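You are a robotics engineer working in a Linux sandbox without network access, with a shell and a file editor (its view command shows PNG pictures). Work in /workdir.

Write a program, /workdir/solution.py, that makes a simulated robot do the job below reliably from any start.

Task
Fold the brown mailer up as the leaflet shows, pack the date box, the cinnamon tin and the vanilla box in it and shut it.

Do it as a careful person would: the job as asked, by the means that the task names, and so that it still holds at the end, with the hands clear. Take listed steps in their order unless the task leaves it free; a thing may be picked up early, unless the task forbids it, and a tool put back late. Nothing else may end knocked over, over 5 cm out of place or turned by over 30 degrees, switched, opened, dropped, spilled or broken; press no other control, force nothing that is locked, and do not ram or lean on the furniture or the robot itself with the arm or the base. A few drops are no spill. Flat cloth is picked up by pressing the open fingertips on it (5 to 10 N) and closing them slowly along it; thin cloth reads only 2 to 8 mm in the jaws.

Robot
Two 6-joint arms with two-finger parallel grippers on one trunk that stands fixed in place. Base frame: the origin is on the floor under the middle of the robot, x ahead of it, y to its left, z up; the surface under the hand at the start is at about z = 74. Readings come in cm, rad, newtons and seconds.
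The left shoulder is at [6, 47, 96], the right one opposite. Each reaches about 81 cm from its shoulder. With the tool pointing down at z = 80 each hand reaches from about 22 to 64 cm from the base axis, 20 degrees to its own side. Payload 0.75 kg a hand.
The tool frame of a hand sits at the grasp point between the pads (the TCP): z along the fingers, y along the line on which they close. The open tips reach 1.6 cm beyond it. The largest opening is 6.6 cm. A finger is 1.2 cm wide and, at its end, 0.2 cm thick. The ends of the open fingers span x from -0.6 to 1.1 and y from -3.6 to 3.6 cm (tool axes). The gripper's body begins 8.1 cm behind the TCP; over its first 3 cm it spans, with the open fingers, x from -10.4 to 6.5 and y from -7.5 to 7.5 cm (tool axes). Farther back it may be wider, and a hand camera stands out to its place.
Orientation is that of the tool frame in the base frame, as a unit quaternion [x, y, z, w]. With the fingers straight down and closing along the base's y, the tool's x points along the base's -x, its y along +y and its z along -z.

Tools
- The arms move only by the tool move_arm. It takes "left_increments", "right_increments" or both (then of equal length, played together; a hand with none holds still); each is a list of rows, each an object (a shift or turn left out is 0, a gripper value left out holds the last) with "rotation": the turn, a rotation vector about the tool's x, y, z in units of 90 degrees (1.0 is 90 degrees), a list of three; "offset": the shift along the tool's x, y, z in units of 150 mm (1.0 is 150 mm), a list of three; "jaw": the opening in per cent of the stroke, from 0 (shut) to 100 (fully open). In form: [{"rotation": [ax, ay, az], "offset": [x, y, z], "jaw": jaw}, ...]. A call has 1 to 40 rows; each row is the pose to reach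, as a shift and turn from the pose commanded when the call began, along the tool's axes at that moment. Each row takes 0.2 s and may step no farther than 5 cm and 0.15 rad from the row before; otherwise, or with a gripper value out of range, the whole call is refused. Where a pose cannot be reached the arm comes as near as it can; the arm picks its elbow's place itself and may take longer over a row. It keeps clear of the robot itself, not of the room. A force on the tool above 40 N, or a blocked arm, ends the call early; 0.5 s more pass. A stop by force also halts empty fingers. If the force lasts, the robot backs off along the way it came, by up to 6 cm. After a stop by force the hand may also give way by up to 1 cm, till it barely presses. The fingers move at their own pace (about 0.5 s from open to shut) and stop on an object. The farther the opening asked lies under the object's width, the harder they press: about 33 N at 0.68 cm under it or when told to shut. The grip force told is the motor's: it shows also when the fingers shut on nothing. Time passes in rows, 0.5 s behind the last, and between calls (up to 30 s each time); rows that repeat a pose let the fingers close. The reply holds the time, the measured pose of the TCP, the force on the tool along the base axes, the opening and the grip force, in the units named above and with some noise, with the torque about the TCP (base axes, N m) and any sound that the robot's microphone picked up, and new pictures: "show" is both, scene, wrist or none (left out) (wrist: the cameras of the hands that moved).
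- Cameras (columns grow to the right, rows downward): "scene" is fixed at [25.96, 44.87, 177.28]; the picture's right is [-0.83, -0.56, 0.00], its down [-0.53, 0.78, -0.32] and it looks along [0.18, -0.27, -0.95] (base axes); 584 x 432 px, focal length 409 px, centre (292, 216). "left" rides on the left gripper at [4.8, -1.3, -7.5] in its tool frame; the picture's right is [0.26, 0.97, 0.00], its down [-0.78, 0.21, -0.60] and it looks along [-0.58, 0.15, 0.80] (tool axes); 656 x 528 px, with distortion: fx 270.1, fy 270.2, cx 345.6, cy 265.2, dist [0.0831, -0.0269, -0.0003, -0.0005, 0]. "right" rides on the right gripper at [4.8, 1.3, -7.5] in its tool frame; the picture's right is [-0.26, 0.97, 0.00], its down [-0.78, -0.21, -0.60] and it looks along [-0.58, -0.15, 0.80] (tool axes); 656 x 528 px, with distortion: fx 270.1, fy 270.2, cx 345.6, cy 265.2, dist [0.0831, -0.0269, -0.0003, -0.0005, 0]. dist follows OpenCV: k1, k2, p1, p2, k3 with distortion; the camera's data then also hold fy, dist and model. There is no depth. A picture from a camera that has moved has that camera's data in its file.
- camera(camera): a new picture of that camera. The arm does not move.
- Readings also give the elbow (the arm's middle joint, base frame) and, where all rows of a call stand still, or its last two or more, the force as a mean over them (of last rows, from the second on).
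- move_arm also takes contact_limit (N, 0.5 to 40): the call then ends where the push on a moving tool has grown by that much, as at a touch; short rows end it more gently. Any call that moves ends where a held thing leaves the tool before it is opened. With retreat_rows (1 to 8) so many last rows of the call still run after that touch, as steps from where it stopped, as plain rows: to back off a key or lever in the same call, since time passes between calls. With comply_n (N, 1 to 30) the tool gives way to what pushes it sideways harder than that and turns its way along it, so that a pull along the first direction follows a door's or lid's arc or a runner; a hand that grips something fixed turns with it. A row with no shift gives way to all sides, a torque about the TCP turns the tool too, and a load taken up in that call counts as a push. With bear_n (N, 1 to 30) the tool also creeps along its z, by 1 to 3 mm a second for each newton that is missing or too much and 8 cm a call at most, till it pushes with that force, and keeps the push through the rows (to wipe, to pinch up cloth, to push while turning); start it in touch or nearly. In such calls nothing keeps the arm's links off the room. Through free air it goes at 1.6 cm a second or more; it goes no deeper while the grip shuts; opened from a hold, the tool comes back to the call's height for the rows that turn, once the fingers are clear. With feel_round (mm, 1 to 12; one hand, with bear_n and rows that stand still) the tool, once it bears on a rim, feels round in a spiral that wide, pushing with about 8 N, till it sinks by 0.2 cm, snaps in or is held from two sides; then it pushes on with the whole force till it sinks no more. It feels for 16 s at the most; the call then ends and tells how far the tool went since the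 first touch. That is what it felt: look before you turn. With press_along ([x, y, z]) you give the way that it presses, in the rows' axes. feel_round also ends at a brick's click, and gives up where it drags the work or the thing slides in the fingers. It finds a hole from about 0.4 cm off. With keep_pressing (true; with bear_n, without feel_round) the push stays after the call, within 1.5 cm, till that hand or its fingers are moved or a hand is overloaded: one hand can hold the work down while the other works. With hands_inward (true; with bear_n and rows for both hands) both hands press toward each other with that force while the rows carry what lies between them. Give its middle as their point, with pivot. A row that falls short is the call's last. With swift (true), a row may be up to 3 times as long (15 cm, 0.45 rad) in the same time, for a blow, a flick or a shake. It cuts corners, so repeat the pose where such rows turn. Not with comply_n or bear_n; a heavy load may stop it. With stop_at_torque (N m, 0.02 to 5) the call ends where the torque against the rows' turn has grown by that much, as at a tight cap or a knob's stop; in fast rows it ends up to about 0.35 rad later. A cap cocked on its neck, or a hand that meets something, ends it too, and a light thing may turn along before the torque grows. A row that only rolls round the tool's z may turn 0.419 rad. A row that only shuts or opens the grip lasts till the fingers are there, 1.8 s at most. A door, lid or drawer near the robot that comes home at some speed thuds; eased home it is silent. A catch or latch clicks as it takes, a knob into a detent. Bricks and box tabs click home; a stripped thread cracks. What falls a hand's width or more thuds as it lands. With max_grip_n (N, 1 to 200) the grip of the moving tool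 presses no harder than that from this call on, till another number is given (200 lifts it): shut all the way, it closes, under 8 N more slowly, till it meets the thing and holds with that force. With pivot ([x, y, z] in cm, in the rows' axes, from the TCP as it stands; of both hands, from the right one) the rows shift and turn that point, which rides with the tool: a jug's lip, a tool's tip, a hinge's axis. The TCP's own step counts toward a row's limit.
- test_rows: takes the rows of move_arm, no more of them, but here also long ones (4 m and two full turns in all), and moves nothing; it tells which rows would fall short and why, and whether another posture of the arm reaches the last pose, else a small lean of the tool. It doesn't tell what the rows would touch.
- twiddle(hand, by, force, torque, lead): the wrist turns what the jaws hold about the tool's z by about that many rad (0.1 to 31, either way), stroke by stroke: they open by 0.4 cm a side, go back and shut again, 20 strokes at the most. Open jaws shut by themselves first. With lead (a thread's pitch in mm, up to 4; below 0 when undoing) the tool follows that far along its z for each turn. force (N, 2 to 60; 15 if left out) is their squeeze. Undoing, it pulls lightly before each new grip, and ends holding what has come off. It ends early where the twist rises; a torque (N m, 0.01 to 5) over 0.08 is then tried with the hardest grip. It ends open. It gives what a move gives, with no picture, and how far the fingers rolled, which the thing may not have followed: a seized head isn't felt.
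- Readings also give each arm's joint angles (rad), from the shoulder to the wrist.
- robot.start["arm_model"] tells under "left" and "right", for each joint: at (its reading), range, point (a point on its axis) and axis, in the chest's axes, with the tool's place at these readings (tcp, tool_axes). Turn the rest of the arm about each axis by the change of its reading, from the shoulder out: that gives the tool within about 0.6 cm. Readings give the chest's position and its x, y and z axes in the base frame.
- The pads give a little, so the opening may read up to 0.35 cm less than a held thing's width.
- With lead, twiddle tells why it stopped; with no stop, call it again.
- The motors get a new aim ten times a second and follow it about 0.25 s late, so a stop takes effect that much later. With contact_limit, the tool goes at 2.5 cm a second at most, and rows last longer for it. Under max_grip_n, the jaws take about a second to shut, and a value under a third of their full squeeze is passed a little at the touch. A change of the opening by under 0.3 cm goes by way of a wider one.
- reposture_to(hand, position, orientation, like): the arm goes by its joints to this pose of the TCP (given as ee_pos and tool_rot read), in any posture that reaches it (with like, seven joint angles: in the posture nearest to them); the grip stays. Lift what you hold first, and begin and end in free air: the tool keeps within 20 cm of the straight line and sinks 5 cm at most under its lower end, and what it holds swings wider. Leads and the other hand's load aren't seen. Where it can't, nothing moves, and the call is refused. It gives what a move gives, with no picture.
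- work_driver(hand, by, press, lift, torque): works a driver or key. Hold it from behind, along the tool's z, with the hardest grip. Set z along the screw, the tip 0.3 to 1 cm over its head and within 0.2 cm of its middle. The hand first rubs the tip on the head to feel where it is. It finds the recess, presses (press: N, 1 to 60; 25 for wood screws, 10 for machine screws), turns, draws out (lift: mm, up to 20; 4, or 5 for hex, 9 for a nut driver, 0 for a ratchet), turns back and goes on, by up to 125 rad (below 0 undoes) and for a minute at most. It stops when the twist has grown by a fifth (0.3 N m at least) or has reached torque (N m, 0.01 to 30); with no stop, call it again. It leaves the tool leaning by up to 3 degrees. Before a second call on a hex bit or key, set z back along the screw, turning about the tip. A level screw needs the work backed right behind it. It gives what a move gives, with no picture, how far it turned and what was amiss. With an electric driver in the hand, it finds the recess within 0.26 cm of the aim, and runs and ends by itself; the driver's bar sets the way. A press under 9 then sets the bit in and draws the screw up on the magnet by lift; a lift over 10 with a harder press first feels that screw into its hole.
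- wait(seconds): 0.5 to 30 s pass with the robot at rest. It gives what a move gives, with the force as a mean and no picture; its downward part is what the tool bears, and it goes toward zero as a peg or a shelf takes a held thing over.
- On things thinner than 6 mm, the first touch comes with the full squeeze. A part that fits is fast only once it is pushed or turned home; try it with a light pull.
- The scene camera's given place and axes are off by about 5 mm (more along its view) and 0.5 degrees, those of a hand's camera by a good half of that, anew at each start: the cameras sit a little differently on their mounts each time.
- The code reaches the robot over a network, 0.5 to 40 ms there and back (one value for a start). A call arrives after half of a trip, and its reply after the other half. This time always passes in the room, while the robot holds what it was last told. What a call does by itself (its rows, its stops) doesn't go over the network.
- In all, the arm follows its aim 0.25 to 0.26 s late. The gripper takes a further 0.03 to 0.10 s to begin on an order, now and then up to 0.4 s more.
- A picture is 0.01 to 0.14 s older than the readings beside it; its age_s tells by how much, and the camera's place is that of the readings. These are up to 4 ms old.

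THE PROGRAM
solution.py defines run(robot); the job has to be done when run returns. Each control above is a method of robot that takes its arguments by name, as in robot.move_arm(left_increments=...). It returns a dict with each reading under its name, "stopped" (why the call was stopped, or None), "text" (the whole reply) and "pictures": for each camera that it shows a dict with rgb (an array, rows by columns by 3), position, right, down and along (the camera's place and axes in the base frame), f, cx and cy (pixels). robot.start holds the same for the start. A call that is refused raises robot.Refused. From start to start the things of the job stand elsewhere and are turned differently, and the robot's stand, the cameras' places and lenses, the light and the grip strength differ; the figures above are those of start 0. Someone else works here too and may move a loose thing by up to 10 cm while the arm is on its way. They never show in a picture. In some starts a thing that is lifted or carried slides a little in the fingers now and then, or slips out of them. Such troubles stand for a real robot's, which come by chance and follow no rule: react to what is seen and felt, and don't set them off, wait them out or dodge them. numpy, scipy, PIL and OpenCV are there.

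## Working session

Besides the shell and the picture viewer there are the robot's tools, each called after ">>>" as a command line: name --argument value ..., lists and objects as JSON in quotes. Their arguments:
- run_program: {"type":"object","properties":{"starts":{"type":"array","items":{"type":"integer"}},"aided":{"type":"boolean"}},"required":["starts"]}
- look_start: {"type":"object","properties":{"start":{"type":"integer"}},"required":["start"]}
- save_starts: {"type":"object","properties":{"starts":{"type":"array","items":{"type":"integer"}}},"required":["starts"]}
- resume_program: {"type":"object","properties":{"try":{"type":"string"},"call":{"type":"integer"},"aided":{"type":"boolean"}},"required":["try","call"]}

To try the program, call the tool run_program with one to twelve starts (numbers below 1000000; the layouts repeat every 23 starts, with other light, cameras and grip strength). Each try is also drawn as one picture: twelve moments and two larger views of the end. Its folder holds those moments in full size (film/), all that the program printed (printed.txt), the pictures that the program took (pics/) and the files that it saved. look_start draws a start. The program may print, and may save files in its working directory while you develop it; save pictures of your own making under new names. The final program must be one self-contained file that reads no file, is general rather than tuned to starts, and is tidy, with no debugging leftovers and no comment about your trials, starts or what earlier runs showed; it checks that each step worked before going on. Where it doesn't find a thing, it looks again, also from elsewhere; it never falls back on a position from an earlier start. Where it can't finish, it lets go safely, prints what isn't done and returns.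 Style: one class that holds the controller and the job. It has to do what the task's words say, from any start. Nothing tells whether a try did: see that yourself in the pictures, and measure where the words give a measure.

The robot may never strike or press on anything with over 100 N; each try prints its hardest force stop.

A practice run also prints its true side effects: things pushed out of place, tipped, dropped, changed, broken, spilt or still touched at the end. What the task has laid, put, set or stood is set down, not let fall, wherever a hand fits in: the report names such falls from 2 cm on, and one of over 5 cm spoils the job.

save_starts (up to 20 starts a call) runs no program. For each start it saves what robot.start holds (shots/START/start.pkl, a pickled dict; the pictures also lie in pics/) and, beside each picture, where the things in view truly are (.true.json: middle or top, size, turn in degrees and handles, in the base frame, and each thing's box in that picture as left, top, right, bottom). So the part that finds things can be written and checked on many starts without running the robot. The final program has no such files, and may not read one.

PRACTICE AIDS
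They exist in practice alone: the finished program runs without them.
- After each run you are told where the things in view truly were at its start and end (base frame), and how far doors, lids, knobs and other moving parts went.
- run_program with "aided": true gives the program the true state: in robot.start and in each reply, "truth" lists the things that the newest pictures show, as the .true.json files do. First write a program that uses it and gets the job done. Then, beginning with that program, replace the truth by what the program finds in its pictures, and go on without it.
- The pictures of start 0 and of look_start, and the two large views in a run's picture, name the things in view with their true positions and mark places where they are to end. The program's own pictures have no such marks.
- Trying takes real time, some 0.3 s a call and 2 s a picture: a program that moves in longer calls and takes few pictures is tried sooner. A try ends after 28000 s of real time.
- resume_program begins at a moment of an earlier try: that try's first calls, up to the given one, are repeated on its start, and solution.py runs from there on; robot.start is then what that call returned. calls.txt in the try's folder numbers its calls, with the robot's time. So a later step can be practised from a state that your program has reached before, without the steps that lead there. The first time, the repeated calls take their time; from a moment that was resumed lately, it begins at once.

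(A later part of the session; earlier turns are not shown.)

```bash
cd /workdir; cat src/p1_arm.py; cat src/p4_track.py
```

```text
class MailerPacker:
    """The controller of the two arms, and the job."""

    def __init__(self, robot):
        self.robot = robot
        self.reply = robot.start
        self.shoulder = {hand: np.array([6.0, -47.0 * SIDE[hand], 96.0]) for hand in HANDS}
        self.zero = {hand: np.zeros(6) for hand in HANDS}
        self.mount = {camera: np.zeros(6) for camera in HANDS + ("scene",)}
        self.aim = {hand: self.joints(hand) for hand in HANDS}
        self.sent = {hand: self.forward(hand, self.aim[hand]) for hand in HANDS}
        self.way = {hand: np.zeros(6) for hand in HANDS}
        self.push = {hand: np.zeros(3) for hand in HANDS}
        self.jaw = {hand: STROKE for hand in HANDS}
        self.tints = None
        self.box = None
        self.folds = {name: 0.0 for name in PANELS}
        self.fixtures = self.clutter = NOTHING
        self.worked = {EAR}
        self.held = {}
        self.stands = {}
        self.locked = []
        self.load = None
        self.goods = {}
        self.packed = []

    # ------------------------------------------------------------------------------------- kinematics

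    def joints(self, hand):
        """The joint angles as they truly are."""
        return np.delete(self.reply[f"{hand}_joint angles"], 2) + self.zero[hand]

    def links(self, hand, q):
        """The tool's pose, and a point on each joint's axis with that axis."""
        sign, shoulder = SIDE[hand], self.shoulder[hand]
        base = about_z(sign * q[0])
        forearm = base @ about_y(q[1] + q[2])
        fork = forearm @ about_z(sign * q[3])
        flange = fork @ about_y(q[4]) @ about_z(sign * q[5])
        elbow = shoulder + base @ about_y(q[1]) @ UPPER_ARM
        wrist = elbow + FOREARM * forearm[:, 2]
        points = np.array([shoulder, shoulder, elbow, wrist, wrist, wrist])
        axes = np.array([sign * UP, base[:, 1], base[:, 1], sign * forearm[:, 2], fork[:, 1], sign * flange[:, 2]])
        return pose(flange, wrist + HAND_LENGTH * flange[:, 2]), points, axes

    def forward(self, hand, q):
        return self.links(hand, q)[0]

    def postures(self, hand, target):
        """The two sets of joint angles that give a pose, one for each way of bending the wrist."""
        sign, upper = SIDE[hand], np.linalg.norm(UPPER_ARM)
        crank = np.arctan2(UPPER_ARM[0], UPPER_ARM[2])
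        x, y, z = wrist = target[:3, 3] - HAND_LENGTH * target[:3, 2] - self.shoulder[hand]
        bend = np.arccos(np.clip((wrist @ wrist - upper ** 2 - FOREARM ** 2) / (2 * upper * FOREARM), -1, 1))
        lean = np.arctan2(np.hypot(x, y), z) - np.arctan2(FOREARM * np.sin(bend), upper + FOREARM * np.cos(bend))
        swing = np.arctan2(y, x)
        rest = (about_z(swing) @ about_y(lean + bend)).T @ target[:3, :3]
        return [np.array([sign * swing, lean - crank, bend + crank, sign * np.arctan2(k * rest[1, 2], k * rest[0, 2]),
                          k * np.arccos(np.clip(rest[2, 2], -1, 1)), sign * np.arctan2(k * rest[2, 1], -k * rest[2, 0])])
                for k in (1, -1)]

    def track(self, hand, q, waypoints, step=2.5, angle=0.1):
        """The joint angles along straight lines through the waypoints, starting from `q`."""
        chain, last = [q], self.forward(hand, q)
        for waypoint in waypoints:
            for target in between(last, waypoint, step, angle):
                changes = [(option - chain[-1] + np.pi) % (2 * np.pi) - np.pi for option in self.postures(hand, target)]
                chain.append(chain[-1] + min(changes, key=lambda change: np.abs(change).sum()))
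            last = waypoint
        return np.array(chain)

    @staticmethod
    def leeway(chain):
        """How far (rad) a track stays from the joints' limits and from a sudden swing of the wrist."""
        swing = np.abs(np.diff(chain, axis=0)).max(initial=0)
        return min((chain - LOW).min(), (HIGH - chain).min(), 0.7 - swing)

    def here(self, hand):
        """The tool's true pose."""
        return self.forward(hand, self.joints(hand))

    def reading(self, hand):
        """The tool's pose as the robot has it."""
        return self.forward(hand, self.joints(hand) - self.zero[hand])

    def aimed(self, hand):
        return self.forward(hand, self.aim[hand])

    # ----------------------------------------------------------------------------------------- motion

    def order(self, hand, q, push):
        """The pose to command so that the soft joints come to `q` and the tool pushes with `push` (N)."""
        frame, points, axes = self.links(hand, q)
        torques = np.cross(axes, place(frame, TIP) - points) @ push / 100
        levers = np.cross(axes, place(frame, (0, 0, -12)) - points) @ -UP
        lag = SAG_PER_LEVER * levers - (FRICTION + FRICTION_PER_LEVER * np.abs(levers)) * self.way[hand]
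        return self.forward(hand, q - self.zero[hand] - lag + torques / STIFFNESS)

    def steer(self, hand, q, moving=True):
        """Notes the way that each joint has been moving, which its friction works against."""
        self.way[hand] = np.clip(self.way[hand] + moving * (q - self.aim[hand]) / 0.002, -1, 1)
        self.aim[hand] = q

    def leg(self, hand, last, waypoint, force, jaw, step):
        """The poses and openings to command on a straight way; the push and the opening change evenly."""
        chain, orders = self.track(hand, self.aim[hand], [waypoint], step), [last]
        for q, part in zip(chain[1:], np.linspace(self.push[hand], force, len(chain))[1:]):
            self.steer(hand, q)
            orders += between(orders[-1], self.order(hand, q, part), max(1.5 * step, 1.5), 0.14)
        openings = np.linspace(self.jaw[hand], jaw, len(orders))
        self.push[hand], self.jaw[hand] = np.array(force, float), float(jaw)
        return list(zip(orders, openings))[1:]

    def drive(self, ways, step=2.5, hold=0, **options):
        """Takes one hand, or both in step, through waypoints, each with a push and an opening."""
        for hand, way in ways.items():
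            chain = self.track(hand, self.aim[hand], [goal[0] for goal in way], step)
            require((chain > LOW - 0.05).all() and (chain < HIGH + 0.04).all(), f"the {hand} hand cannot reach")
        orders = {hand: [(self.sent[hand], self.jaw[hand])] for hand in ways}
        for stage in zip(*ways.values()):
            legs = {hand: self.leg(hand, orders[hand][-1][0], *goal, step) for hand, goal in zip(ways, stage)}
            count = max(map(len, legs.values()))
            for hand, leg in legs.items():
                orders[hand] += [leg[k * len(leg) // count] for k in range(count)]
        self.play({hand: rows[1:] + rows[-1:] * hold for hand, rows in orders.items()}, options)

    def move(self, hand, *waypoints, push=(0, 0, 0), jaw=None, **options):
        jaw = self.jaw[hand] if jaw is None else jaw
        self.drive({hand: [(frame, push, jaw) for frame in waypoints or [self.aimed(hand)]]}, **options)

    def play(self, orders, options):
        """Sends poses and openings as rows. A stop because card has left fingers that only push it does not count."""
        while any(orders.values()):
            rows = {hand: self.rows(self.sent[hand], part[:40]) for hand, part in orders.items()}
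            count = min(map(len, rows.values()))
            self.reply = self.robot.move_arm(**{f"{hand}_increments": part[:count] for hand, part in rows.items()}, **options)
            stop = self.reply["stopped"] or ""
            slip = re.match(r"stopped in row (\d+) \((\w+) hand\): the held thing left", stop)
            if slip and list(orders) == [slip[2]] and slip[2] not in self.held and not self.load:
                pusher, holder, rest = slip[2], OTHER[slip[2]], orders[slip[2]][int(slip[1]) - 1:]
                wanted, self.sent = self.sent[holder], {hand: self.reading(hand) for hand in HANDS}
                self.play({holder: [(frame, self.jaw[holder]) for frame in between(self.sent[holder], wanted)]}, {})
                orders = {pusher: [(frame, rest[0][1]) for frame in between(self.sent[pusher], rest[0][0])] + rest[1:]}
            elif stop or "out of reach" in self.reply["text"]:
                self.resume(HANDS if stop else orders)
                require(not stop, stop)
                return
            else:
                self.sent.update({hand: part[count - 1][0] for hand, part in orders.items()})
                orders = {hand: part[count:] for hand, part in orders.items()}

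    @staticmethod
    def rows(start, orders):
        """The rows of one call, which ends before its turn comes near half a circle."""
        rows = []
        for frame, opening in orders:
            row = np.linalg.inv(start) @ frame
            spin = Rotation.from_matrix(row[:3, :3]).as_rotvec() / (np.pi / 2)
            rows.append({"offset": (row[:3, 3] / 15).tolist(), "rotation": spin.tolist(),
                         "jaw": float(np.clip(100 * opening / STROKE, 0, 100))})
            if np.linalg.norm(spin) > 1.6:
                break
        return rows

    def resume(self, hands):
        """After a stop the robot takes the poses that it reads as its commands."""
        for hand in hands:
            self.aim[hand], self.sent[hand], self.push[hand] = self.joints(hand), self.reading(hand), np.zeros(3)

    def swing(self, hand, goal):
        """Goes to these joint angles by turning all joints evenly."""
        for q in np.linspace(self.aim[hand], goal, int(np.abs(goal - self.aim[hand]).max() / 1.0) + 2)[1:]:
            before = self.aim[hand], self.way[hand]
            self.steer(hand, q)
            target = self.order(hand, q, np.zeros(3))
            try:
                self.reply = self.robot.reposture_to(
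                    hand=hand, position=target[:3, 3].tolist(), like=np.insert(q, 2, 0).tolist(),
                    orientation=Rotation.from_matrix(target[:3, :3]).as_quat().tolist())
            except self.robot.Refused:
                self.aim[hand], self.way[hand] = before
                raise
            self.sent[hand] = target
            if self.reply["stopped"]:
                self.resume(HANDS)
                raise RuntimeError(f"the {hand} arm was stopped on its way")


    # ------------------------------------------------------------------------------ following the folding

    @staticmethod
    def colours(view):
        """Hue (higher for card than for wood), warmth and brightness of a picture."""
        red, green, blue = np.moveaxis(view["log"], -1, 0)
        return 0.7 * (green - blue) - (red - green), red - blue, green

    def learn_tints(self, view):
        """Notes the colours of the flat blank and of the table around it."""
        points, normals = self.blank_edges()
        card, wood = (np.median([sample(image, project(view, place(self.box, points + out * normals)))
                                 for image in self.colours(view)], axis=1) for out in (-1.2, 1.5))
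        self.tints = (*card, max(card[0] - wood[0], 0.04))

    def cues(self, view):
        """Two images of double size: how much each pixel is like card, and like an edge. Both are 0 on the arms."""
        (hue, warmth, light), (card_hue, card_warmth, card_light, contrast) = self.colours(view), self.tints
        grey = (warmth < card_warmth - 0.22) & (light < card_light) | (light < card_light - 1.5)
        free = 1 - cv2.dilate(grey.astype(np.float32), cv2.getStructuringElement(cv2.MORPH_ELLIPSE, (5, 5)))
        card = np.minimum.reduce([1.2 + 2 * (hue - card_hue) / contrast, 3 - np.abs(warmth - card_warmth - 0.1) / 0.12,
                                  3 - (hue - card_hue) / 0.05])
        shade = np.log(cv2.GaussianBlur(view["rgb"].astype(np.float32).mean(2), (0, 0), 0.5) + 4)
        steepness = np.log(np.hypot(*np.gradient(shade)) + 0.015)
        edge = cv2.GaussianBlur(steepness, (0, 0), 0.8) - cv2.GaussianBlur(steepness, (0, 0), 3.0)
        return [cv2.resize(image * free, None, fx=2, fy=2) for image in (np.clip(card, -1, 1), edge)]

    @staticmethod
    def drawing(view, box, folds):
        """The mailer in a picture of double size, with 1 on its faces and 2 on its edges, and where that part lies."""
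        frames = panel_frames(folds)
        shapes = [place(box @ frames[name], corners) for name, corners in PANEL_CORNERS.items()]
        shapes.sort(key=lambda shape: shape[:, 2].min() + shape[:, 2].max())
        pixels = 2 * project(view, np.vstack(shapes)) + 0.5
        size = 2 * np.array(view["rgb"].shape[1::-1])
        low, high = np.clip(pixels.min(0) - 3, 0, size - 1).astype(int), np.clip(pixels.max(0) + 4, 1, size).astype(int)
        canvas = np.zeros((high - low)[::-1], np.uint8)
        for outline in np.split(np.int32(16 * (pixels - low) + 0.5), np.cumsum([len(shape) for shape in shapes])[:-1]):
            cv2.fillConvexPoly(canvas, outline, 1, shift=4)
            cv2.polylines(canvas, [outline], True, 2, 2, shift=4)
        return canvas, np.s_[low[1]:high[1], low[0]:high[0]]

    def likeness(self, view, cues, box, folds):
        canvas, part = self.drawing(view, box, folds)
        return 0.25 * cues[0][part][canvas > 0].sum() + cues[1][part][canvas == 2].sum()

    def fit_mailer(self, view, creases=(), aloft=False):
        """The mailer's state as a view has it. The named creases may stand at any angle, and a loose back wall may
        have given a little. A mailer that no hand holds may have been moved; one that is aloft may be tilted."""
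        cues = self.cues(view)
        names = [name for name in PANELS if name in creases or name == "back" and not (self.lies_flat(name) or self.fixed(name))]
        start = self.box if aloft else on_table(*footing(self.box))
        if not self.held:
            changes = itertools.product(range(-12, 13, 3), range(-12, 13, 3), np.radians(range(-24, 25, 12)))
            start = max((on_table(*footing(start) + change) for change in changes),
                        key=lambda box: self.likeness(view, (cues[0], cues[1] / 4), box, self.folds))
        usual = np.array([0, 0, 0, 0, 0] + [self.folds[name] for name in names])
        spread = np.array([1, 1, 4, 8 * aloft, 4 * aloft] + [6 if name in creases else 2 for name in names])

        def state(values):
            box = shift((*values[:2], 0)) @ start @ turn(UP, values[2]) @ nudge(np.r_[0, 0, 0, np.radians(values[3:5]), 0])
            box = shift((TABLE - place(box, PANEL_CORNERS["floor"] * (1, 1, 0))[:, 2].min()) * UP) @ box
            return box, {**self.folds, **dict(zip(names, values[5:]))}

        def corners(values):
            box, frames = state(values)[0], panel_frames(state(values)[1])
            return project(view, np.vstack([place(box @ frames[name], PANEL_CORNERS[name]) for name in PANELS])).ravel()

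        def best_of(trials, blur):
            blurred = cues[0], edges[blur]
            return max(trials, key=lambda trial: self.likeness(view, blurred, *state(trial))
                       - 12 * np.log1p(((trial - usual) / (spread + 1e-9)) ** 2).sum())

        rounds = ((5, 6), (3, 3), (1.5, 1.5), (0.7, 0.7), (0.1, 0.3))
        edges = {blur: cv2.GaussianBlur(cues[1], (0, 0), blur) * (1 + blur / 3) for blur, _ in rounds}
        values, units = usual, np.diag(spread)[spread > 0]
        for blur, step in rounds:
            for name in creases if 0.5 < blur < 5 else ():
                chosen = np.arange(len(usual)) == 5 + names.index(name)
                angles = np.arange(*crease_range(name), 3.0)
                values = best_of([values, *(np.where(chosen, angle, values) for angle in angles)], blur)
            effects = np.array([corners(values + 0.01 * way) - corners(values) for way in units]) / 0.01
            evened = np.linalg.inv(effects @ effects.T + 8 * np.eye(len(units)))
            for mix in np.vstack([np.eye(len(units)), evened / np.diag(evened)[:, None]]):
                stride = min(step / np.abs(mix @ effects).max(), 1) * mix @ units
                values = best_of(values + np.outer((0, 1, -1, 2, -2), stride), blur)
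        box, folds = state(values)
        canvas, part = self.drawing(view, box, folds)
        require((cues[0][part][canvas > 0] > 0).mean() > 0.3, "the mailer is not to be seen")
        return dict(folds, box=box)

    def fixed(self, name):
        """Whether locked walls hold a crease."""
        if name in ("floor", "front", "back"):
            return name == "floor" or len(self.locked) == 2
        return name.split()[0] in self.locked and not name.endswith("wing")

    def observe(self, *creases, aloft=False):
        """Looks how the mailer stands. A pinched panel is mostly hidden, but it lies between the pads."""
        self.assume(self.fit_mailer(self.look("scene"), creases, aloft))
        for hand, name in self.held.items():
            if not self.fixed(name):
                *closing, normal = self.panel(name)[:3, :3].T @ self.here(hand)[:3, 1]
                self.folds[name] -= np.degrees(np.arctan(np.dot(closing, PANELS[name][2]) / normal))

    def observe_lid(self):
        """Looks how the lid and its flap stand. From behind, a lower lid looks much like a mailer that stands
        farther off, so each distance is tried in turn."""
        view = self.look("scene")
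        cues, seen = self.cues(view), self.fit_mailer(view, ("lid", "flap"))

        def score(state):
            return self.likeness(view, cues, state["box"], state)

        def best_at(offset):
            state = dict(seen, box=seen["box"] @ shift((0, offset, 0)))
            for lid, flap in ((3, -3), (0, 4), (1, -1), (0, 1)):
                state = max((dict(state, lid=np.clip(state["lid"] + k * lid, -4, 92),
                                  flap=np.clip(state["flap"] + k * flap, 0, 115)) for k in range(-7, 8)), key=score)
            return state

        self.assume(max(map(best_at, np.arange(-3, 3.1, 0.2)), key=score))

    # ---------------------------------------------------------------------------------------- the goods

    @staticmethod
    def patches(view, image, height, low=(15, -58), high=(67, 45), cell=0.15):
        """The outlines (x, y) of the patches where an image is positive, laid on a plane at this height."""
        x, y = np.meshgrid(*(np.arange(a, b, cell) for a, b in zip(low, high)))
        mask = np.uint8(sample(image, project(view, np.stack([x, y, np.full_like(x, height)], -1))) > 0)
        mask = cv2.morphologyEx(mask, cv2.MORPH_CLOSE, np.ones((3, 3)))
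        mask = cv2.morphologyEx(mask, cv2.MORPH_OPEN, np.ones((2, 2)))
        return [np.float32(outline[:, 0] * cell + low) for outline in cv2.findContours(mask, cv2.RETR_EXTERNAL, cv2.CHAIN_APPROX_NONE)[0]]

    def whiteness(self, view):
        """An image that is positive where a view is white."""
        _, warmth, light = self.colours(view)
        return np.minimum(self.tints[1] - 0.15 - warmth, light - self.tints[2] + 0.15)

    @staticmethod
    def good_colour(view, name):
        """An image that is positive where a view has a good's colour: orange, red or purple."""
        red, green, blue = np.moveaxis(view["log"], -1, 0)
        redness, yellowness, lit = red - green, green - blue, view["log"].max(2) - np.percentile(red, 95)
        return np.minimum.reduce({
            "date box": [redness - 0.28 - np.maximum(np.abs(redness - yellowness) - 0.15, 0), lit + 0.9],
            "cinnamon tin": [redness - 0.1 - 1.5 * np.abs(yellowness - 0.03), lit + 1.6],
            "vanilla box": [redness + 0.05, -yellowness - 0.1, lit + 2.0]}[name])

    def find_good(self, view, name, foot):
        """The pose of a good that stands at this height and is wholly in view, or None."""
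        colour, (length, width, height) = self.good_colour(view, name), GOODS[name]
        for least in (0, 0.05, 0.1, 0.16):
            for outline in sorted(self.patches(view, colour - least, foot + height / 2), key=cv2.contourArea)[:-9:-1]:
                middle, sides, angle = cv2.minAreaRect(outline)
                if (-0.8 < max(sides) - length < 2 and -0.6 < min(sides) - width < 2
                        and cv2.contourArea(cv2.convexHull(outline)) > 0.85 * np.prod(sides)):
                    return shift((foot - TABLE) * UP) @ on_table(*middle, np.radians(angle + 90 * (sides[1] > sides[0])))
        return None

    def fit_good(self, name, frame, spread):
        """Refines a good's pose, by about these shifts and turns, in a picture from the right hand.
        Returns it, or None if the good isn't there."""
        view = self.look("right")
        mask = np.uint8(self.good_colour(view, name) > 0.12)
        outlines = cv2.findContours(cv2.morphologyEx(mask, cv2.MORPH_OPEN, np.ones((3, 3))), cv2.RETR_EXTERNAL, cv2.CHAIN_APPROX_SIMPLE)[0]
        cue = np.where(view["rgb"].max(2) < 45, 0, -1).astype(np.float32)
        for outline in outlines:
            if cv2.contourArea(outline) > 150:
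                cv2.fillConvexPoly(cue, cv2.convexHull(outline), 1)

        def covered(trial):
            outline = cv2.convexHull(np.int32(project(view, place(trial, good_points(name))) / 2))
            return cue[::2, ::2][cv2.fillConvexPoly(np.zeros_like(mask[::2, ::2]), outline, 1) > 0]

        ways = np.diag(spread)[np.array(spread) > 0]
        ways = [*ways, *(a + sign * b for a, b in itertools.combinations(ways, 2) for sign in (1, -1))]
        for step, way in itertools.product((1, 0.5, 0.5, 0.25, 0.12), ways):
            frame = max((frame @ nudge(k * step * way) for k in (0, 1, -1)), key=lambda trial: covered(trial).sum())
        seen = covered(frame)
        return frame if (seen > 0).sum() > max(3 * (seen < 0).sum(), 200) else None

    def find_goods(self):
        """Finds the white board and the goods that are still to be packed, on it or beside it."""
        view = self.look("scene")
        patches = self.patches(view, self.whiteness(view), TABLE + BOARD)
        require(patches, "the goods' board is not to be seen")
        board = cv2.boxPoints(cv2.minAreaRect(max(patches, key=cv2.contourArea)))
        self.goods = {}
        for name, foot in itertools.product(GOODS, (TABLE + BOARD, TABLE)):
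            spot = None if name in self.packed or name in self.goods else self.find_good(view, name, foot)
            if spot is not None and (cv2.pointPolygonTest(board, tuple(spot[:2, 3]), False) > 0) == (foot > TABLE):
                self.goods[name] = spot
        rim = np.vstack([np.c_[board, np.zeros(4)], along_edges([*board, board[0]], 2)[0]])
        points = [np.linspace(rim, rim.mean(0), 6).reshape(-1, 3) + (TABLE + BOARD) * UP, rim + (TABLE + 0.15) * UP]
        points += [place(spot, good_points(name)) for name, spot in self.goods.items()]
        self.clutter = np.vstack([balls(np.vstack(points)), self.fixtures])

    def find_fixtures(self, view):
        """Finds the white things that stand beyond the blank and to its left, such as a basket and the leaflet."""
        outlines = self.patches(view, self.whiteness(view), TABLE + BASKET, (44, 20), (76, 68), 0.3)
        rims = [outline[::7] for outline in outlines if cv2.arcLength(outline, True) > 25]
        self.fixtures = np.array([(*spot, TABLE + BASKET - depth, 2.0) for rim in rims for spot in rim
                                  for depth in (0, 3, 6)]).reshape(-1, 4)
```

```bash
cd /workdir; cat src/p3_way.py; cat dev/harness.py; cat dev/job.py
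```

```text
    # ------------------------------------------------------------------------------------ keeping clear

    def arm_points(self, hand, q, jaw):
        """The fingers, the rest of the hand and the arm's links, as balls."""
        frame, joints, _ = self.links(hand, q)
        fingers, palm = (place(frame, np.vstack([half, half * (1, -1, 1)]))
                         for half in (FINGER[0] + (0, jaw / 2, 0), np.vstack([part[0] for part in PALM])))
        links = np.vstack([np.linspace(joints[3], joints[2], 8), np.linspace(joints[2], joints[0], 8)])
        return balls(fingers), balls(palm), balls(links, ARM_RADIUS)

    def panel(self, name, state={}):
        """Where a panel of the blank's drawing is. A state may name other folds and another place of the box."""
        return state.get("box", self.box) @ panel_frames({**self.folds, **state})[name]

    def card_points(self, state={}, names=PANELS):
        """Points all over these panels of the mailer."""
        if self.box is None or not names:
            return NOTHING
        box, frames = state.get("box", self.box), panel_frames({**self.folds, **state})
        return balls(np.vstack([place(box @ frames[name], PANEL_POINTS[name]) for name in names]), CARD / 2)

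    def assume(self, state):
        self.box = state.get("box", self.box)
        self.folds = {name: state.get(name, angle) for name, angle in self.folds.items()}

    @contextlib.contextmanager
    def imagining(self, state):
        before = dict(self.folds, box=self.box)
        self.assume(state)
        try:
            yield
        finally:
            self.assume(before)

    def surroundings(self, hand):
        """All that a hand must keep off besides the mailer."""
        other = OTHER[hand]
        return np.vstack([self.clutter, *self.arm_points(other, self.aim[other], self.jaw[other])])

    def clearance(self, hand, q, jaw, things, touched=NOTHING):
        """How near (cm) the arm comes to the table, the stand and things; the fingers may meet `touched`."""
        frame = self.forward(hand, q)

        def gap(others, solids, inner):
            local = (others[:, :3] - frame[:3, 3]) @ frame[:3, :3]
            near = np.abs(local + (0, 0, 10)).max(1) < 22
            local = local[near]
            local[:, 1] = np.abs(local[:, 1]) - inner
            return min(((planes[:, :3] @ local.T + planes[:, 3:]).max(0) - others[near, 3]).min(initial=9)
                       for _, planes in solids)

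        fingers, palm, links = self.arm_points(hand, q, jaw)
        body = balls(self.shoulder[hand] - np.outer((0, 5, 10), UP), BODY_RADIUS)
        everything = np.vstack([things, touched])
        parts = np.vstack([fingers, palm, links[:12]])
        stand = np.hypot(np.maximum(parts[:, 0] - STAND_FRONT, 0), np.maximum(parts[:, 2] - STAND_TOP, 0))
        tall = everything[everything[:, 2] + everything[:, 3] > links[:, 2].min() - 9]
        arm = cdist(links[:, :3], tall[:, :3]) - tall[:, 3] - ARM_RADIUS
        return min(gap(things, [FINGER], jaw / 2), gap(everything, PALM, 0), 5 * gap(body, PALM, 0), arm.min(initial=9),
                   (stand - parts[:, 3]).min() - 0.5, palm[:, 2].min() - TABLE, links[:, 2].min() - ARM_RADIUS - TABLE,
                   fingers[:, 2].min() - TABLE + 3 * (len(touched) > 0))

    def travel(self, hand, goal):
        """Takes the arm to these joint angles by a way that is clear."""
        things, start = np.vstack([self.surroundings(hand), self.card_points()]), self.aim[hand]

        def room(q):
            gap = self.clearance(hand, q, self.jaw[hand], things)
            if hand == "right" and self.load:
                points = place(self.forward(hand, q) @ self.load["in hand"], good_points(self.load["name"]))
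                gap = min(gap, (cdist(points, things[:, :3]) - things[:, 3]).min() - 0.5, points[:, 2].min() - TABLE)
            return gap

        def clear(a, b):
            for q in np.linspace(a, b, int(np.abs(b - a).max() / 0.05) + 2):
                margins = [end + 4 * np.abs(q - at).max() for end, at in zip(ends, (start, goal))]
                if room(q) < min(2.5, *margins):
                    return False
            return True

        ends = [room(q) - 0.3 for q in (start, goal)]
        raised = [[q - (0, lift, 0, 0, 0, 0) for q in (start, goal)] for lift in (0.15, 0.3, 0.5, 0.8)]
        routes = [[]] + [route for pair in raised for route in (pair[:1], pair[1:], pair)]
        chance = np.random.default_rng(0)
        routes += [[np.clip(q + chance.normal(0, (0.25, 0.25, 0.3, 0.5, 0.5, 0.5)), LOW + 0.1, HIGH - 0.1)
                    for q in raised[k % 4]] for k in range(300)]
        for route in routes:
            stops = [self.aim[hand], *route, goal]
            if all(q[1] > -0.85 for q in route) and all(clear(a, b) for a, b in zip(stops, stops[1:])):
                with contextlib.suppress(self.robot.Refused):
                    for q in stops[1:]:
                        self.swing(hand, q)
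                    return
        raise RuntimeError(f"the {hand} arm has no clear way")

    def card_gap(self, state):
        """How near (cm) the mailer comes to the stand and to the goods on their board."""
        points = self.card_points(state)[:, :3]
        stand = np.hypot(np.maximum(points[:, 0] - STAND_FRONT, 0),
                         np.maximum(np.maximum(points[:, 2] - STAND_TOP, STAND_BOTTOM - points[:, 2]), 0))
        return min(stand.min(), cKDTree(points).query(self.clutter[:, :3], distance_upper_bound=9)[0].min(initial=9))

    def vetted(self, hand, plans, things=None, margin=0.8):
        """Those plans that the arm can follow clear of everything, each with its joint angles. A plan has steps:
        a tool pose, an opening and the mailer's state. It names the panels that the fingers touch, and may say
        that it goes on from given joint angles, and which poses must be in reach later."""
        things = self.surroundings(hand) if things is None else things
        for plan in plans:
            path, jaws, states = zip(*plan["steps"])
            touch = plan.get("touch", ())
            rest = plan.get("avoid", [name for name in PANELS if name not in touch])
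            if "from" in plan:
                chains = [self.track(hand, plan["from"], path, 99, 9)[1:]]
            else:
                chains = [self.track(hand, q, path[1:], 99, 9) for q in self.postures(hand, path[0])
                          if self.leeway(q[None]) > 0.03]
            chains = [chain for chain in chains if self.leeway(chain) > 0.03
                      and self.leeway(self.track(hand, chain[-1], plan.get("later", ()), 5, 0.25)) > 0.03]
            chains.sort(key=lambda chain: 0.02 * np.abs(chain[0] - self.aim[hand]).sum() - min(self.leeway(chain), 0.3))
            for chain in chains:
                if all(self.clearance(hand, q, jaw, np.vstack([things, self.card_points(state, rest)]),
                                      self.card_points(state, touch)) > margin
                       for q, jaw, state in list(zip(chain, jaws, states))[::-1]):
                    yield dict(plan, chain=chain, path=path)
                    break

    def feasible(self, hand, plans, margin):
        """The first plan that the arm could follow with the other arm out of the way, or None."""
        return next(self.vetted(hand, plans, self.clutter, margin), None)

    def approach(self, hand, plans, things=None):
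        """Goes to the start of the first plan that the arm can follow, and returns it."""
        for plan in self.vetted(hand, plans, things):
            self.travel(hand, plan["chain"][0])
            return plan
        raise RuntimeError(f"the {hand} hand cannot get to its work")

    @staticmethod
    def stay_at(frame):
        return {"steps": [(frame, STROKE, {})]}

    def follow(self, hand, steps, **options):
        self.follow_all({hand: steps}, **options)

    def follow_all(self, plans, **options):
        """Takes one hand or both through steps of their plans."""
        self.worked.update(name for steps in plans.values() for _, _, state in steps for name in state)
        self.drive({hand: [(frame, state.get("push", np.zeros(3)), jaw) for frame, jaw, state in steps]
                    for hand, steps in plans.items()}, **options)
        for steps in plans.values():
            self.assume(steps[-1][2])

    def bearing(self, hand, point):
        """The heading (degrees) from the shoulder to a point."""
        x, y, _ = point - self.shoulder[hand]
        return np.degrees(np.arctan2(y, x))

    def park(self, hand):
        """Takes the hand aside, out of the scene camera's view of the work."""
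        self.approach(hand, [self.stay_at(tool((32, -60 * SIDE[hand], TABLE + 26), -25 * SIDE[hand], 5))])

    # ------------------------------------------------------------------------------------ calibration

    def viewpoints(self, hand, target, roll, tilt, height):
        """Tool poses from which the hand's camera looks at a point on the table, or as near it as it can."""
        axis = np.array([-0.58, -0.15 * SIDE[hand], 0.8])
        home = unit((self.shoulder[hand] - target) * (1, 1, 0))
        for back in (0, 5, 10, 15, 20, -6, -12):
            for swerve in (0, 25, -25):
                frame = tool(target + back * home + height * UP, self.bearing(hand, target) + swerve, tilt, roll)
                eye, sight = place(frame, (4.8, 0, -7.5)), frame[:3, :3] @ axis
                seen = eye + sight * (eye[2] - TABLE) / max(-sight[2], 0.6)
                yield self.stay_at(shift((target + back * home - seen) * (1, 1, 0)) @ frame)

    def calibrate(self):
        """Learns where hands and cameras truly are from pictures of the flat blank."""
        stations = ((0, 0, 16, 4), (75, 20, 12, 8), (0, 25, 12, 14), (-75, 35, 10, 0), (-70, 0, 16, 12),
                    (0, -15, 12, -3), (90, 45, 12, 2))
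        for hand in HANDS:
            self.move(hand, jaw=STROKE)
            self.park(hand)
        sightings, fingers = [self.find_blank()], []
        for hand in HANDS:
            views = []
            for roll, tilt, height, v in stations:
                try:
                    self.approach(hand, self.viewpoints(hand, place(self.box, (0, v, 0)), roll, tilt, height))
                except RuntimeError:
                    continue
                views.append(self.look(hand))
                yaw = footing(self.box)[2]
                frame = self.search_blank(views[-1], self.box[:2, 3], 8, yaw + np.radians(np.arange(-12, 13, 2)))
                match = self.fit_blank(views[-1], frame, np.array([1, 1, 1, 0.05, 0.05, 0.05]))[1]
                if len(match[0]) > 60:
                    sightings.append((views[-1], match))
            require(len(views) > 2, f"the {hand} hand cannot get over the blank")
            fingers.append((views[0], self.match_fingers(views)))
            self.park(hand)
        before = self.box
        sightings.append(self.find_blank())
        require(np.abs(place(self.box, PANEL_POINTS["lid"]) - place(before, PANEL_POINTS["lid"])).max() < 0.5, "the blank has been moved")
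        require(self.adjust(sightings, fingers) < 1.2, "the cameras do not agree")
        self.find_fixtures(self.posed(sightings[-1][0]))
        self.find_goods()



# ======== development harness (not part of the final program) ========
import sys, pickle, base64, zlib, time, traceback
np.set_printoptions(precision=1, suppress=True, linewidth=200)
def short(n): return n.replace('brown mailer ','').replace('right ','R').replace('left ','L').replace(' wall','').replace('wall ','').replace('lid wing','wing').replace('tuck ','').replace(' ','')
def yaw_of(T): return np.degrees(np.arctan2(T[1,0],T[0,0]))
def where(B): return '(%.1f %.1f %.0f)'%(*B[:2,3],yaw_of(B))
LOG=[]
NAMES={'front wall':'front','back wall':'back','lid':'lid','tuck flap':'flap',**{f'{d} {a}':f'{d} {b}' for d in HANDS for a,b in (('front ear','front ear'),('back ear','back ear'),('outer wall','outer'),('wall top','top'),('inner wall','inner'),('lid wing','wing'))}}
MID={'floor':(0,0),'front':(0,-9.78),'back':(0,9.82),'lid':(0,19.45),'flap':(0,28.8),**{f'{d} {a}':(SIDE[d]*u,v) for d in HANDS for a,u,v in (('outer',14,0),('top',17.98,0),('inner',21.91,0),('front ear',12.76,-9.68),('back ear',12.76,9.68),('wing',11.9,19.48))}}
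def log(*a):
    with open('log.txt','a') as f: print(*a,file=f)
class Spy:
    def __init__(s,robot,n=0): s.r=robot; s.n=n; s.start=robot.start; s.Refused=robot.Refused; s.truth={}; s.new={}; s.sounds=[]
    def __getattr__(s,name):
        if name.startswith('__'): raise AttributeError(name)
        def f(**kw):
            r=getattr(s.r,name)(**kw); s.n+=1
            if r.get('truth'): s.new={t['name']:t for t in r['truth']}; s.truth.update(s.new)
            if r.get('stopped'): log('   [%d] STOPPED'%s.n,r['stopped'])
            for l in r['text'].split('\n'):
                if 'sound' in l.lower() or 'heard' in l or 'click' in l or 'thud' in l or 'out of reach' in l: log('   [%d]'%s.n,l[:150])
            return r
        return f
class Dev(MailerPacker):
    def play(s,orders,options):
        r=MailerPacker.play(s,orders,options)
        if not r:
            for h in orders: LOG.append((s.robot.n,h,s.sent[h],s.joints(h)-s.zero[h],np.r_[s.reply[h+'_wrist_force'],s.reply[h+'_wrist_torque']],s.way[h].copy(),s.push[h].copy(),s.aim[h]-s.zero[h],s.reply[h+'_width']))
        return r
    def note(s,h,tag,tip=TIP): s.rep(h,tag,tip)
    def true_state(s):
        T={('floor' if n=='brown mailer' else NAMES.get(n[13:])):t for n,t in s.robot.new.items() if n.startswith('brown mailer')}; T.pop(None,None)
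        if len(T)<3: return None
        folds=dict(s.folds,**{n:t['now'] for n,t in T.items() if 'now' in t}); F=panel_frames(folds)
        def known(n): return n in ('floor',None) or (n in T and known(PANELS[n][0]))
        ns=[n for n in T]; W=np.array([1 if known(n) else 0.15 for n in ns])[:,None]
        P=np.array([place(F[n],(*MID[n],0.15)) for n in ns]); Q=np.array([T[n]['centre'] for n in ns])+(0,0,0.04)
        B0=np.linalg.inv(s.fix)@s.box if hasattr(s,'fix') else s.box
        x=least_squares(lambda x:np.r_[(W*(place(B0@nudge(x),P)-Q)).ravel(),0.01*x[:3],0.1*x[3:]],np.zeros(6)).x
        return B0@nudge(x),folds
    def look(s,camera):
        v=MailerPacker.look(s,camera); s._tag=sys._getframe(2).f_code.co_name
        if s.box is not None: s.keep(v,s._tag)
        return v
    def fit_mailer(s,view,creases=(),aloft=False):
        s._ask=(creases,aloft); s.keep(view,s._tag); s._ask=None; B0,F0=s.box,dict(s.folds)
        st=MailerPacker.fit_mailer(s,view,creases,aloft); D=np.linalg.inv(B0)@st['box']
        def off(D): return '%s %s'%(D[:3,3].round(1)+0,np.degrees(Rotation.from_matrix(D[:3,:3]).as_rotvec()).round()+0)
        o='   [%d] %s %s moved %s '%(s.robot.n,s._tag,where(st['box']),off(D))+' '.join('%s=%.0f'%(short(n),st[n]) for n in PANELS if n in creases or abs(st[n]-F0[n])>4)
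        with s.imagining(st):
            t=s.true_state()
            if t:
                if not hasattr(s,'fix'): s.fix=s.box@np.linalg.inv(t[0])
                D=np.linalg.inv(s.fix@t[0])@s.box; e=' '.join('%s %.0f not %.0f'%(short(n),t[1][n],st[n]) for n in PANELS if abs(t[1][n]-st[n])>4.5 and n not in s.locked)
                if e or np.abs(D[:2,3]).max()>0.25 or np.abs(D[:3,:3]-np.eye(3)).max()>0.03: o+='  ERR %s %s'%(off(D),e)
        log(o); return st
    def observe_lid(s):
        MailerPacker.observe_lid(s); t=s.true_state(); T={n:s.robot.new.get('brown mailer '+k,{}).get('now') for n,k in (('lid','lid'),('flap','tuck flap'))}
        log('   [%d] lid scan %s lid=%.0f flap=%.0f'%(s.robot.n,where(s.box),s.folds['lid'],s.folds['flap']),T,(np.linalg.inv(s.fix@t[0])@s.box)[:2,3] if t else '')
    def ck(s,name):
        d={k:v for k,v in s.__dict__.items() if k not in ('robot','sightings','reply') and not k.startswith('_')}
        d['reply']={k:v for k,v in s.reply.items() if k not in ('pictures','arm_model','truth')}
        pickle.dump((s.robot.n,d),open('ck_%s.pkl'%name,'wb')); log('== ck',name,'call',s.robot.n,'t=%.0f'%s.reply['clock'])
    def keep(s,v,tag=''):
        pickle.dump(dict(view={k:x for k,x in v.items() if k!='log'},box=s.box,folds=dict(s.folds),truth=dict(s.robot.truth),new=list(s.robot.new),aim={h:s.joints(h) for h in HANDS},jaw=dict(s.jaw),tag=tag,ask=getattr(s,'_ask',None),held=dict(s.held),fix=getattr(s,'fix',None),zero=dict(s.zero),mount=dict(s.mount),locked=list(s.locked),tints=getattr(s,'tints',None),clutter=s.clutter,goods=dict(s.goods),packed=list(s.packed)),open('v%03d.pkl'%s.robot.n,'wb'))
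    def rep(s,h,tag='',tip=TIP):
        B=np.linalg.inv(s.box); a=place(B@s.here(h),tip); b=place(B@s.aimed(h),tip)
        log('   [%d]'%s.robot.n,tag,h[0],'tip',a,'err',a-b,'F',B[:3,:3]@np.array(s.reply[h+'_wrist_force']),'w',s.reply[h+'_width'])
def run(robot):
    if CK:
        n,d=pickle.loads(zlib.decompress(base64.b64decode(CK))); m=Dev.__new__(Dev); m.__dict__.update(d); m.robot=Spy(robot,n)
    else: m=Dev(Spy(robot))
    try: experiment(m)
    except SystemError as e: print(e)
    except Exception: print(''.join(traceback.format_exc().splitlines(True)[-7:]))
    pickle.dump(LOG,open('log.pkl','wb'))
def _report(s,goal,trouble):
    tb=traceback.extract_tb(trouble.__traceback__); w='>'.join(t.name for t in tb[1:] if t.name not in ('require','<lambda>','play','drive','move','follow','follow_all'))
    o='!! [%d] t=%.0f %s: %s (%s)'%(s.robot.n,s.reply['clock'],goal,str(trouble)[:90],w); log(o); print(o); s.ck('f%d'%s.robot.n); s._fails=getattr(s,'_fails',0)+1
    if s._fails>=MAXFAIL: raise SystemError('enough')
def _reached(s,k):
    s.done=k+1
    if k==0: s.observe()
    s.ck('s%d'%s.done)
    if s.done>=UPTO: raise SystemError('up to here')
def _achieve(s,goal,stage):
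    k=getattr(s,'done',0); ok=MailerPacker.achieve(s,goal,stage)
    if ok: _reached(s,k)
    return ok
Dev.achieve=_achieve; Dev.stages=lambda s:MailerPacker.stages(s)[getattr(s,'done',0):]
Dev.report=_report; MAXFAIL=5; UPTO=99
def _peek(s,tag='',cams=('scene',)):
    T={}; C={}
    for c in cams:
        s.look(c); T.update({NAMES.get(n[13:]):x['now'] for n,x in s.robot.new.items() if 'now' in x and n.startswith('brown mailer')})
        C.update({NAMES.get(n[13:],'floor'):x['centre'] for n,x in s.robot.new.items() if n.startswith('brown mailer')})
    B=np.linalg.inv(s.box)@s.fix
    o='   [%d] t=%.1f peek %s '%(s.robot.n,s.reply['clock'],tag)+' '.join('%s=%.0f'%(short(n),a) for n,a in T.items() if abs(a)>2 and not (s.fixed(n) and n not in('front','back')))
    log(o+' '+' '.join('%s%s'%(n,place(B,C[n])) for n in ('floor','lid','flap') if n in C))
Dev.peek=_peek
def experiment(m):
    m.job(); m.peek('end')
```

```bash
cd /workdir; cat src/p5_fold.py; cat dev/ed.py; cat dev/sl.py; cat dev/show.py; cat dev/t30.py
```

```text
    # ---------------------------------------------------------------------------------------- holding down

    def felt(self, hand):
        return np.array(self.reply[f"{hand}_wrist_force"])

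    def bear(self, hand, force):
        """Presses down until the tool feels this force."""
        for _ in range(12):
            missing = force - self.felt(hand)[2]
            if abs(missing) < 1 + force / 10:
                return
            self.move(hand, push=self.push[hand] - np.clip(0.6 * missing, -10, 6) * UP, hold=1)

    def touch_down(self, hand, plan, force):
        """Lowers the fingertips along a plan's first steps on to what lies there, and presses on it."""
        self.move(hand, jaw=STROKE)
        self.travel(hand, plan["chain"][0])
        self.confirm()
        self.move(hand, plan["path"][1])
        self.move(hand, shift(0.05 * UP) @ plan["path"][2], step=0.5, hold=1)
        self.bear(hand, force)

    def give_way(self, hand, tip=TIP):
        """Takes the place where a fingertip has got to as the aim."""
        gap = place(self.here(hand), tip) - place(self.aimed(hand), tip)
        self.steer(hand, self.track(hand, self.aim[hand], [shift(gap) @ self.aimed(hand)])[-1], False)

    def lift_off(self, hand):
        """Takes the pressing fingertips off."""
        self.move(hand)
        self.move(hand, shift(6 * UP) @ self.aimed(hand))

    def lies_flat(self, name):
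        return name is None or abs(self.folds[name]) < 12 and self.lies_flat(PANELS[name][0])

    def press_plans(self, hand, spots, tilts=(0, 9, 18, 27, 36, 45)):
        """Ways to set the open fingertips on spots (u, v) of panels that lie flat, the most upright first."""
        for tilt, spot, swerve, roll in itertools.product(tilts, spots, (0, 20, -20, 40, -40), (0, 180)):
            point = place(self.box, (*spot, CARD))
            heading, corner = self.bearing(hand, point) + swerve, TIP + (0.5 - roll / 180, 0, 0)
            yield {"steps": [(tool(point + height * UP, heading, tilt, roll, corner), STROKE, {}) for height in (6, 1, 0)],
                   "touch": [name for name in PANELS if self.lies_flat(name)]}

    def drag_plans(self, states):
        """Ways to slide the mailer through states with the left fingertips pressed on it. It turns the better the
        longer their way is."""
        spots = [spot for name, spot in PRESS_SPOTS.items() if self.lies_flat(name)]
        spots.sort(key=lambda spot: -np.linalg.norm((states[-1]["box"] - self.box) @ (*spot, 0, 1)))
        for spot in spots:
            for plan in self.press_plans("left", [spot], (36, 27, 45, 18, 9)):
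                grip = np.linalg.inv(self.box) @ plan["steps"][-1][0]
                yield dict(plan, steps=plan["steps"] + [(state["box"] @ grip, STROKE, state) for state in states])

    def swept(self, hand, plan):
        """All the room that a hand and the mailer take up during a plan."""
        parts = [part for q, (_, jaw, _) in zip(plan["chain"], plan["steps"]) for part in self.arm_points(hand, q, jaw)]
        return np.vstack(parts + [self.card_points(state, self.moved_by(state)) for _, _, state in plan["steps"]])

    @staticmethod
    def moved_by(state):
        """The panels that move with these creases."""
        names = []
        for name, (parent, *_) in PANELS.items():
            if name in state or parent in names:
                names.append(name)
        return names

    # ---------------------------------------------------------------------------------------- ploughing

    def plough_plans(self, name, contacts):
        """Ways to lift a flat panel by pushing the rear fingertip against its edge: friction carries it.
        A contact is a point of the edge and the heading of the push, both on the blank."""
        for (u, v, heading), tilt, roll in itertools.product(contacts, (15, 5), (90, -90)):
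            tip, along = TIP - (0, np.sign(roll) * STROKE / 2, 0), about_z(np.radians(heading))[:, 0]
            facing = self.box @ tool((0, 0, 0), heading, tilt, roll)
            states = [{name: angle} for angle in (0, 0, 0, *range(0, 43, 7))]
            points = [place(self.box, (u, v, height) - 0.7 * along) for height in (4.5, 0.9, 0.05)]
            points += [place(self.panel(name, state), (u, v, 0.1)) for state in states[3:]]
            yield {"steps": [(pose(facing[:3, :3], point) @ shift(-tip), STROKE, state)
                             for point, state in zip(points, states)],
                   "touch": [name], "tip": tip, "spots": list(self.spots_along((u, v), along[:2])),
                   "ways": [self.panel(name, state)[:3, :3] @ along for state in states[3:]]}

    def spots_along(self, start, way):
        """Spots well inside flat panels on a line over the blank, the farthest first."""
        flat = [np.float32(PANELS[name][3]) for name in PANELS if self.lies_flat(name)]
        for distance in range(48, 17, -3):
            spot = start + distance * way
            if all(any(cv2.pointPolygonTest(shape, tuple(spot + gap), True) > -0.4 for shape in flat)
                   for gap in ((0, 0), (3, 0), (0, 3), (-3, 0), (0, -3))):
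                yield spot

    def plough(self, hand, plan, force):
        """Follows a plough plan while the other hand holds the blank. Returns the angle that the panel will keep."""
        path, tip, ways = plan["path"], plan["tip"], plan["ways"]
        self.touch_down(hand, plan, 4)
        down, angle = self.push[hand][2] + 2, 0.0
        for _ in range(8):
            self.give_way(hand, tip)
            self.move(hand, push=7 * ways[0] + down * UP, hold=1)
            if (place(self.here(hand), tip) - place(path[3], tip)) @ ways[0] > 1.8:
                self.move(hand, shift(-2 * ways[0] + UP / 2) @ path[2], step=1.5)
                return RAISED_EAR
            if -self.felt(hand) @ ways[0] > max(self.felt(hand)[2], 0) + 3.5:
                break
            down += np.clip(0.5 * (self.felt(hand)[2] - 2), -1.5, 5)
        push = force
        self.move(hand, push=push * ways[0] + (down + 1) * UP, hold=1)
        self.give_way(hand, tip)
        offset = shift(place(self.aimed(hand), tip) - place(path[3], tip))
        for waypoint, way in zip(path[4:], ways[1:]):
            push = min(push + 0.6 * (force + self.felt(hand) @ way), force + 8)
            self.move(hand, offset @ waypoint, push=push * way, step=0.3)
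            if -self.felt(hand) @ way < 6:
                break
            angle = np.degrees(np.arcsin(np.clip((place(self.here(hand), tip)[2] - TABLE) / 5.75, 0, 1))) - 19
        else:
            self.move(hand, push=(0, 0, 0), step=1.0)
        self.move(hand, shift(-2.5 * ways[0] + UP) @ self.aimed(hand), step=1.5)
        return angle

    # ------------------------------------------------------------------------------ scooping and pinching

    @staticmethod
    def pinch_pose(point, heading, roll):
        """The tool's pose on the blank's drawing when it pinches the card with its fingertips at a point."""
        return tool((*point, CARD / 2), heading, 90, roll)

    def scoop_steps(self, name, pinch, depth, state):
        """Slips the lower finger under a panel's raised edge and lifts the panel till it lies along the finger."""
        under = self.panel(name, state) @ shift((STROKE - CARD) / 2 * UP) @ pinch
        tip = TIP - (0, np.sign(under[2, 1]) * STROKE / 2, 0)
        edge = place(self.panel(name) @ pinch, TIP - (0, 0, depth))
        edge[2] = max(edge[2] - 1.45, TABLE + 0.45)
        inward = unit(under[:3, 2] * (1, 1, 0))
        points = [edge - 3.5 * inward + 5 * UP, edge - 1.8 * inward, edge + 0.9 * inward]
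        return [(pose(under[:3, :3], point) @ shift(-tip), STROKE, {}) for point in points] + [(under, STROKE, state)]

    def held_steps(self, name, pinch, states):
        return [(self.panel(name, state) @ pinch, 0, state) for state in states]

    def ear_plans(self, then=()):
        """Ways to scoop up the left back ear and to pinch it, and then to take it through states."""
        for angle, entry, skew in itertools.product((45, 55), (10, 0, -15, -30), (33, 27)):
            first = self.pinch_pose((-15.75, 10.2 + entry / 25) + 2.9 * about_z(np.radians(-entry))[:2, 0], -entry, -90)
            pinch = self.pinch_pose((-12.6, 11.1), -skew, -90)
            steps = self.scoop_steps(EAR, first, 2.9, {EAR: angle}) + self.scoop_steps(EAR, pinch, 2.9, {EAR: angle})[-1:]
            yield {"steps": steps + self.held_steps(EAR, pinch, [{EAR: angle}]), "touch": [EAR, "back"],
                   "later": [self.panel(EAR, state) @ pinch for state in then]}

    def scoop_plan(self, then=()):
        with self.imagining({EAR: max(self.folds[EAR], 17 * self.lies_flat("back"))}):
            return self.feasible("left", self.ear_plans(then), 0.6)

    def plan_ear(self, scooping):
        """Plans for holding the blank down and for lifting its left back ear, to go with a plan for scooping it."""
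        contacts = [(-15.75, 11.7, -heading) for heading in (18, 26, 34, 42)] + [(-14.6, 12.4, -58), (-15.75, 9.2, 0)]
        scoop = self.swept("left", scooping)
        with self.imagining({EAR: 0, "back": 0}):
            for plough in self.vetted("left", self.plough_plans(EAR, contacts), self.clutter):
                room = np.vstack([self.clutter, scoop, self.swept("left", plough)])
                for holding in self.vetted("right", self.press_plans("right", plough["spots"]), room, 1.2):
                    return holding, plough
        return None
def sub(p,a,b,n=1):
    import glob
    p=glob.glob('/workdir/src/p%s*.py'%p)[0] if isinstance(p,int) else p
    s=open(p).read(); assert s.count(a)==n,(s.count(a),a); open(p,'w').write(s.replace(a,b))
def rep(p,a,b,new):
    """replace from marker a up to marker b (None = end)"""
    import glob
    p=glob.glob('/workdir/src/p%s*.py'%p)[0] if isinstance(p,int) else p
    s=open(p).read(); i=s.index(a); j=s.index(b,i+1) if b else len(s); open(p,'w').write(s[:i]+new+s[j:])
# sl.py RUN from to [hand] [ck]
from lib import *
run=sys.argv[1]; a,b=int(sys.argv[2]),int(sys.argv[3]); hand=sys.argv[4] if len(sys.argv)>4 and sys.argv[4]!='-' else None
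vs=sorted(glob.glob(run+'/v*.pkl')); v=pickle.load(open([x for x in vs if int(x[-7:-4])>=a][0] if len(sys.argv)<6 else run+'/v%03d.pkl'%int(sys.argv[5]),'rb'))
m=load(sorted(glob.glob(run+'/ck_*.pkl'))[-1]); B=np.linalg.inv(on_table(*footing(v['box'])))
np.set_printoptions(precision=1)
for n,h,sent,q,w,way,push,aim,wd in pickle.load(open(run+'/log.pkl','rb')):
    if a<=n<=b and hand in (None,h):
        T=B@m.forward(h,q+m.zero[h]); A=B@m.forward(h,aim+m.zero[h])
        print(n,h[0],'tip',place(T,TIP),'err',place(T,TIP)-place(A,TIP),'F',(B[:3,:3]@w[:3]).round(),'push',(B[:3,:3]@push).round(),'w',wd,'rot',np.degrees(Rotation.from_matrix(T[:3,:3]@A[:3,:3].T).as_rotvec()).round())
# show.py RUN calls... [crop l t r b] [scale]
import sys,pickle,numpy as np,cv2
def show(run,calls,crop=None,k=1,cols=3,out='/workdir/dev/v.png',gain=1.0):
    ims=[]
    for c in calls:
        d=pickle.load(open(f'{run}/v{c:03d}.pkl','rb')); im=d['view']['rgb']
        if crop: im=im[crop[1]:crop[3],crop[0]:crop[2]]
        im=cv2.resize(np.clip(im*gain,0,255).astype(np.uint8),None,fx=k,fy=k,interpolation=cv2.INTER_CUBIC).copy()
        cv2.putText(im,str(c),(4,16),0,0.55,(255,255,0),2); ims.append(im)
    H=max(i.shape[0] for i in ims); W=max(i.shape[1] for i in ims)
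    ims=[np.pad(i,((0,H-i.shape[0]),(0,W-i.shape[1]),(0,0))) for i in ims]
    while len(ims)%cols and len(ims)>cols: ims.append(ims[0]*0)
    cv2.imwrite(out,np.vstack([np.hstack(ims[i:i+cols]) for i in range(0,len(ims),cols)])[...,::-1])
if __name__=='__main__':
    a=sys.argv
    show(a[1],[int(x) for x in a[2].split(',')],eval(a[3]) if len(a)>3 else None,float(a[4]) if len(a)>4 else 1,int(a[5]) if len(a)>5 else 3)
from lib import *
import cv2
def get(run,n):
    d=pickle.load(open(f'{run}/v{n:03d}.pkl','rb')); v=d['view']; m=load(sorted(glob.glob(run+'/ck_*.pkl'))[0])
    v['log']=np.log(cv2.GaussianBlur(v['rgb'].astype(np.float32),(0,0),0.7)+4); m.box=d['box']; m.folds=dict(d['folds']); m.held=d['held']
    return m,v,d
if __name__=='__main__':
  R='../runs/067_start28'
  for n,dv0,lids,flaps in ((444,0.6,range(-4,9,1),range(36,56,2)),(476,2.4,range(15,42,2),range(56,90,3)),(511,-0.1,range(48,70,2),range(28,52,3))):
    m,v,d=get(R,n); cu=m.cues(v); res=[]; t0=time.time()
    for dv in np.arange(-0.6,3.1,0.2) if n==476 else np.arange(-1,1.3,0.15):
        b=m.box@shift((0,dv,0))
        res.append(max((m.likeness(v,cu,b,dict(m.folds,lid=l,flap=f)),round(dv,2),l,f) for l in lids for f in flaps))
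    print(n,'true dv',dv0,' '.join('%.2f:%d(%d,%d)'%(r[1],r[0],r[2],r[3]) for r in res),time.time()-t0)
```

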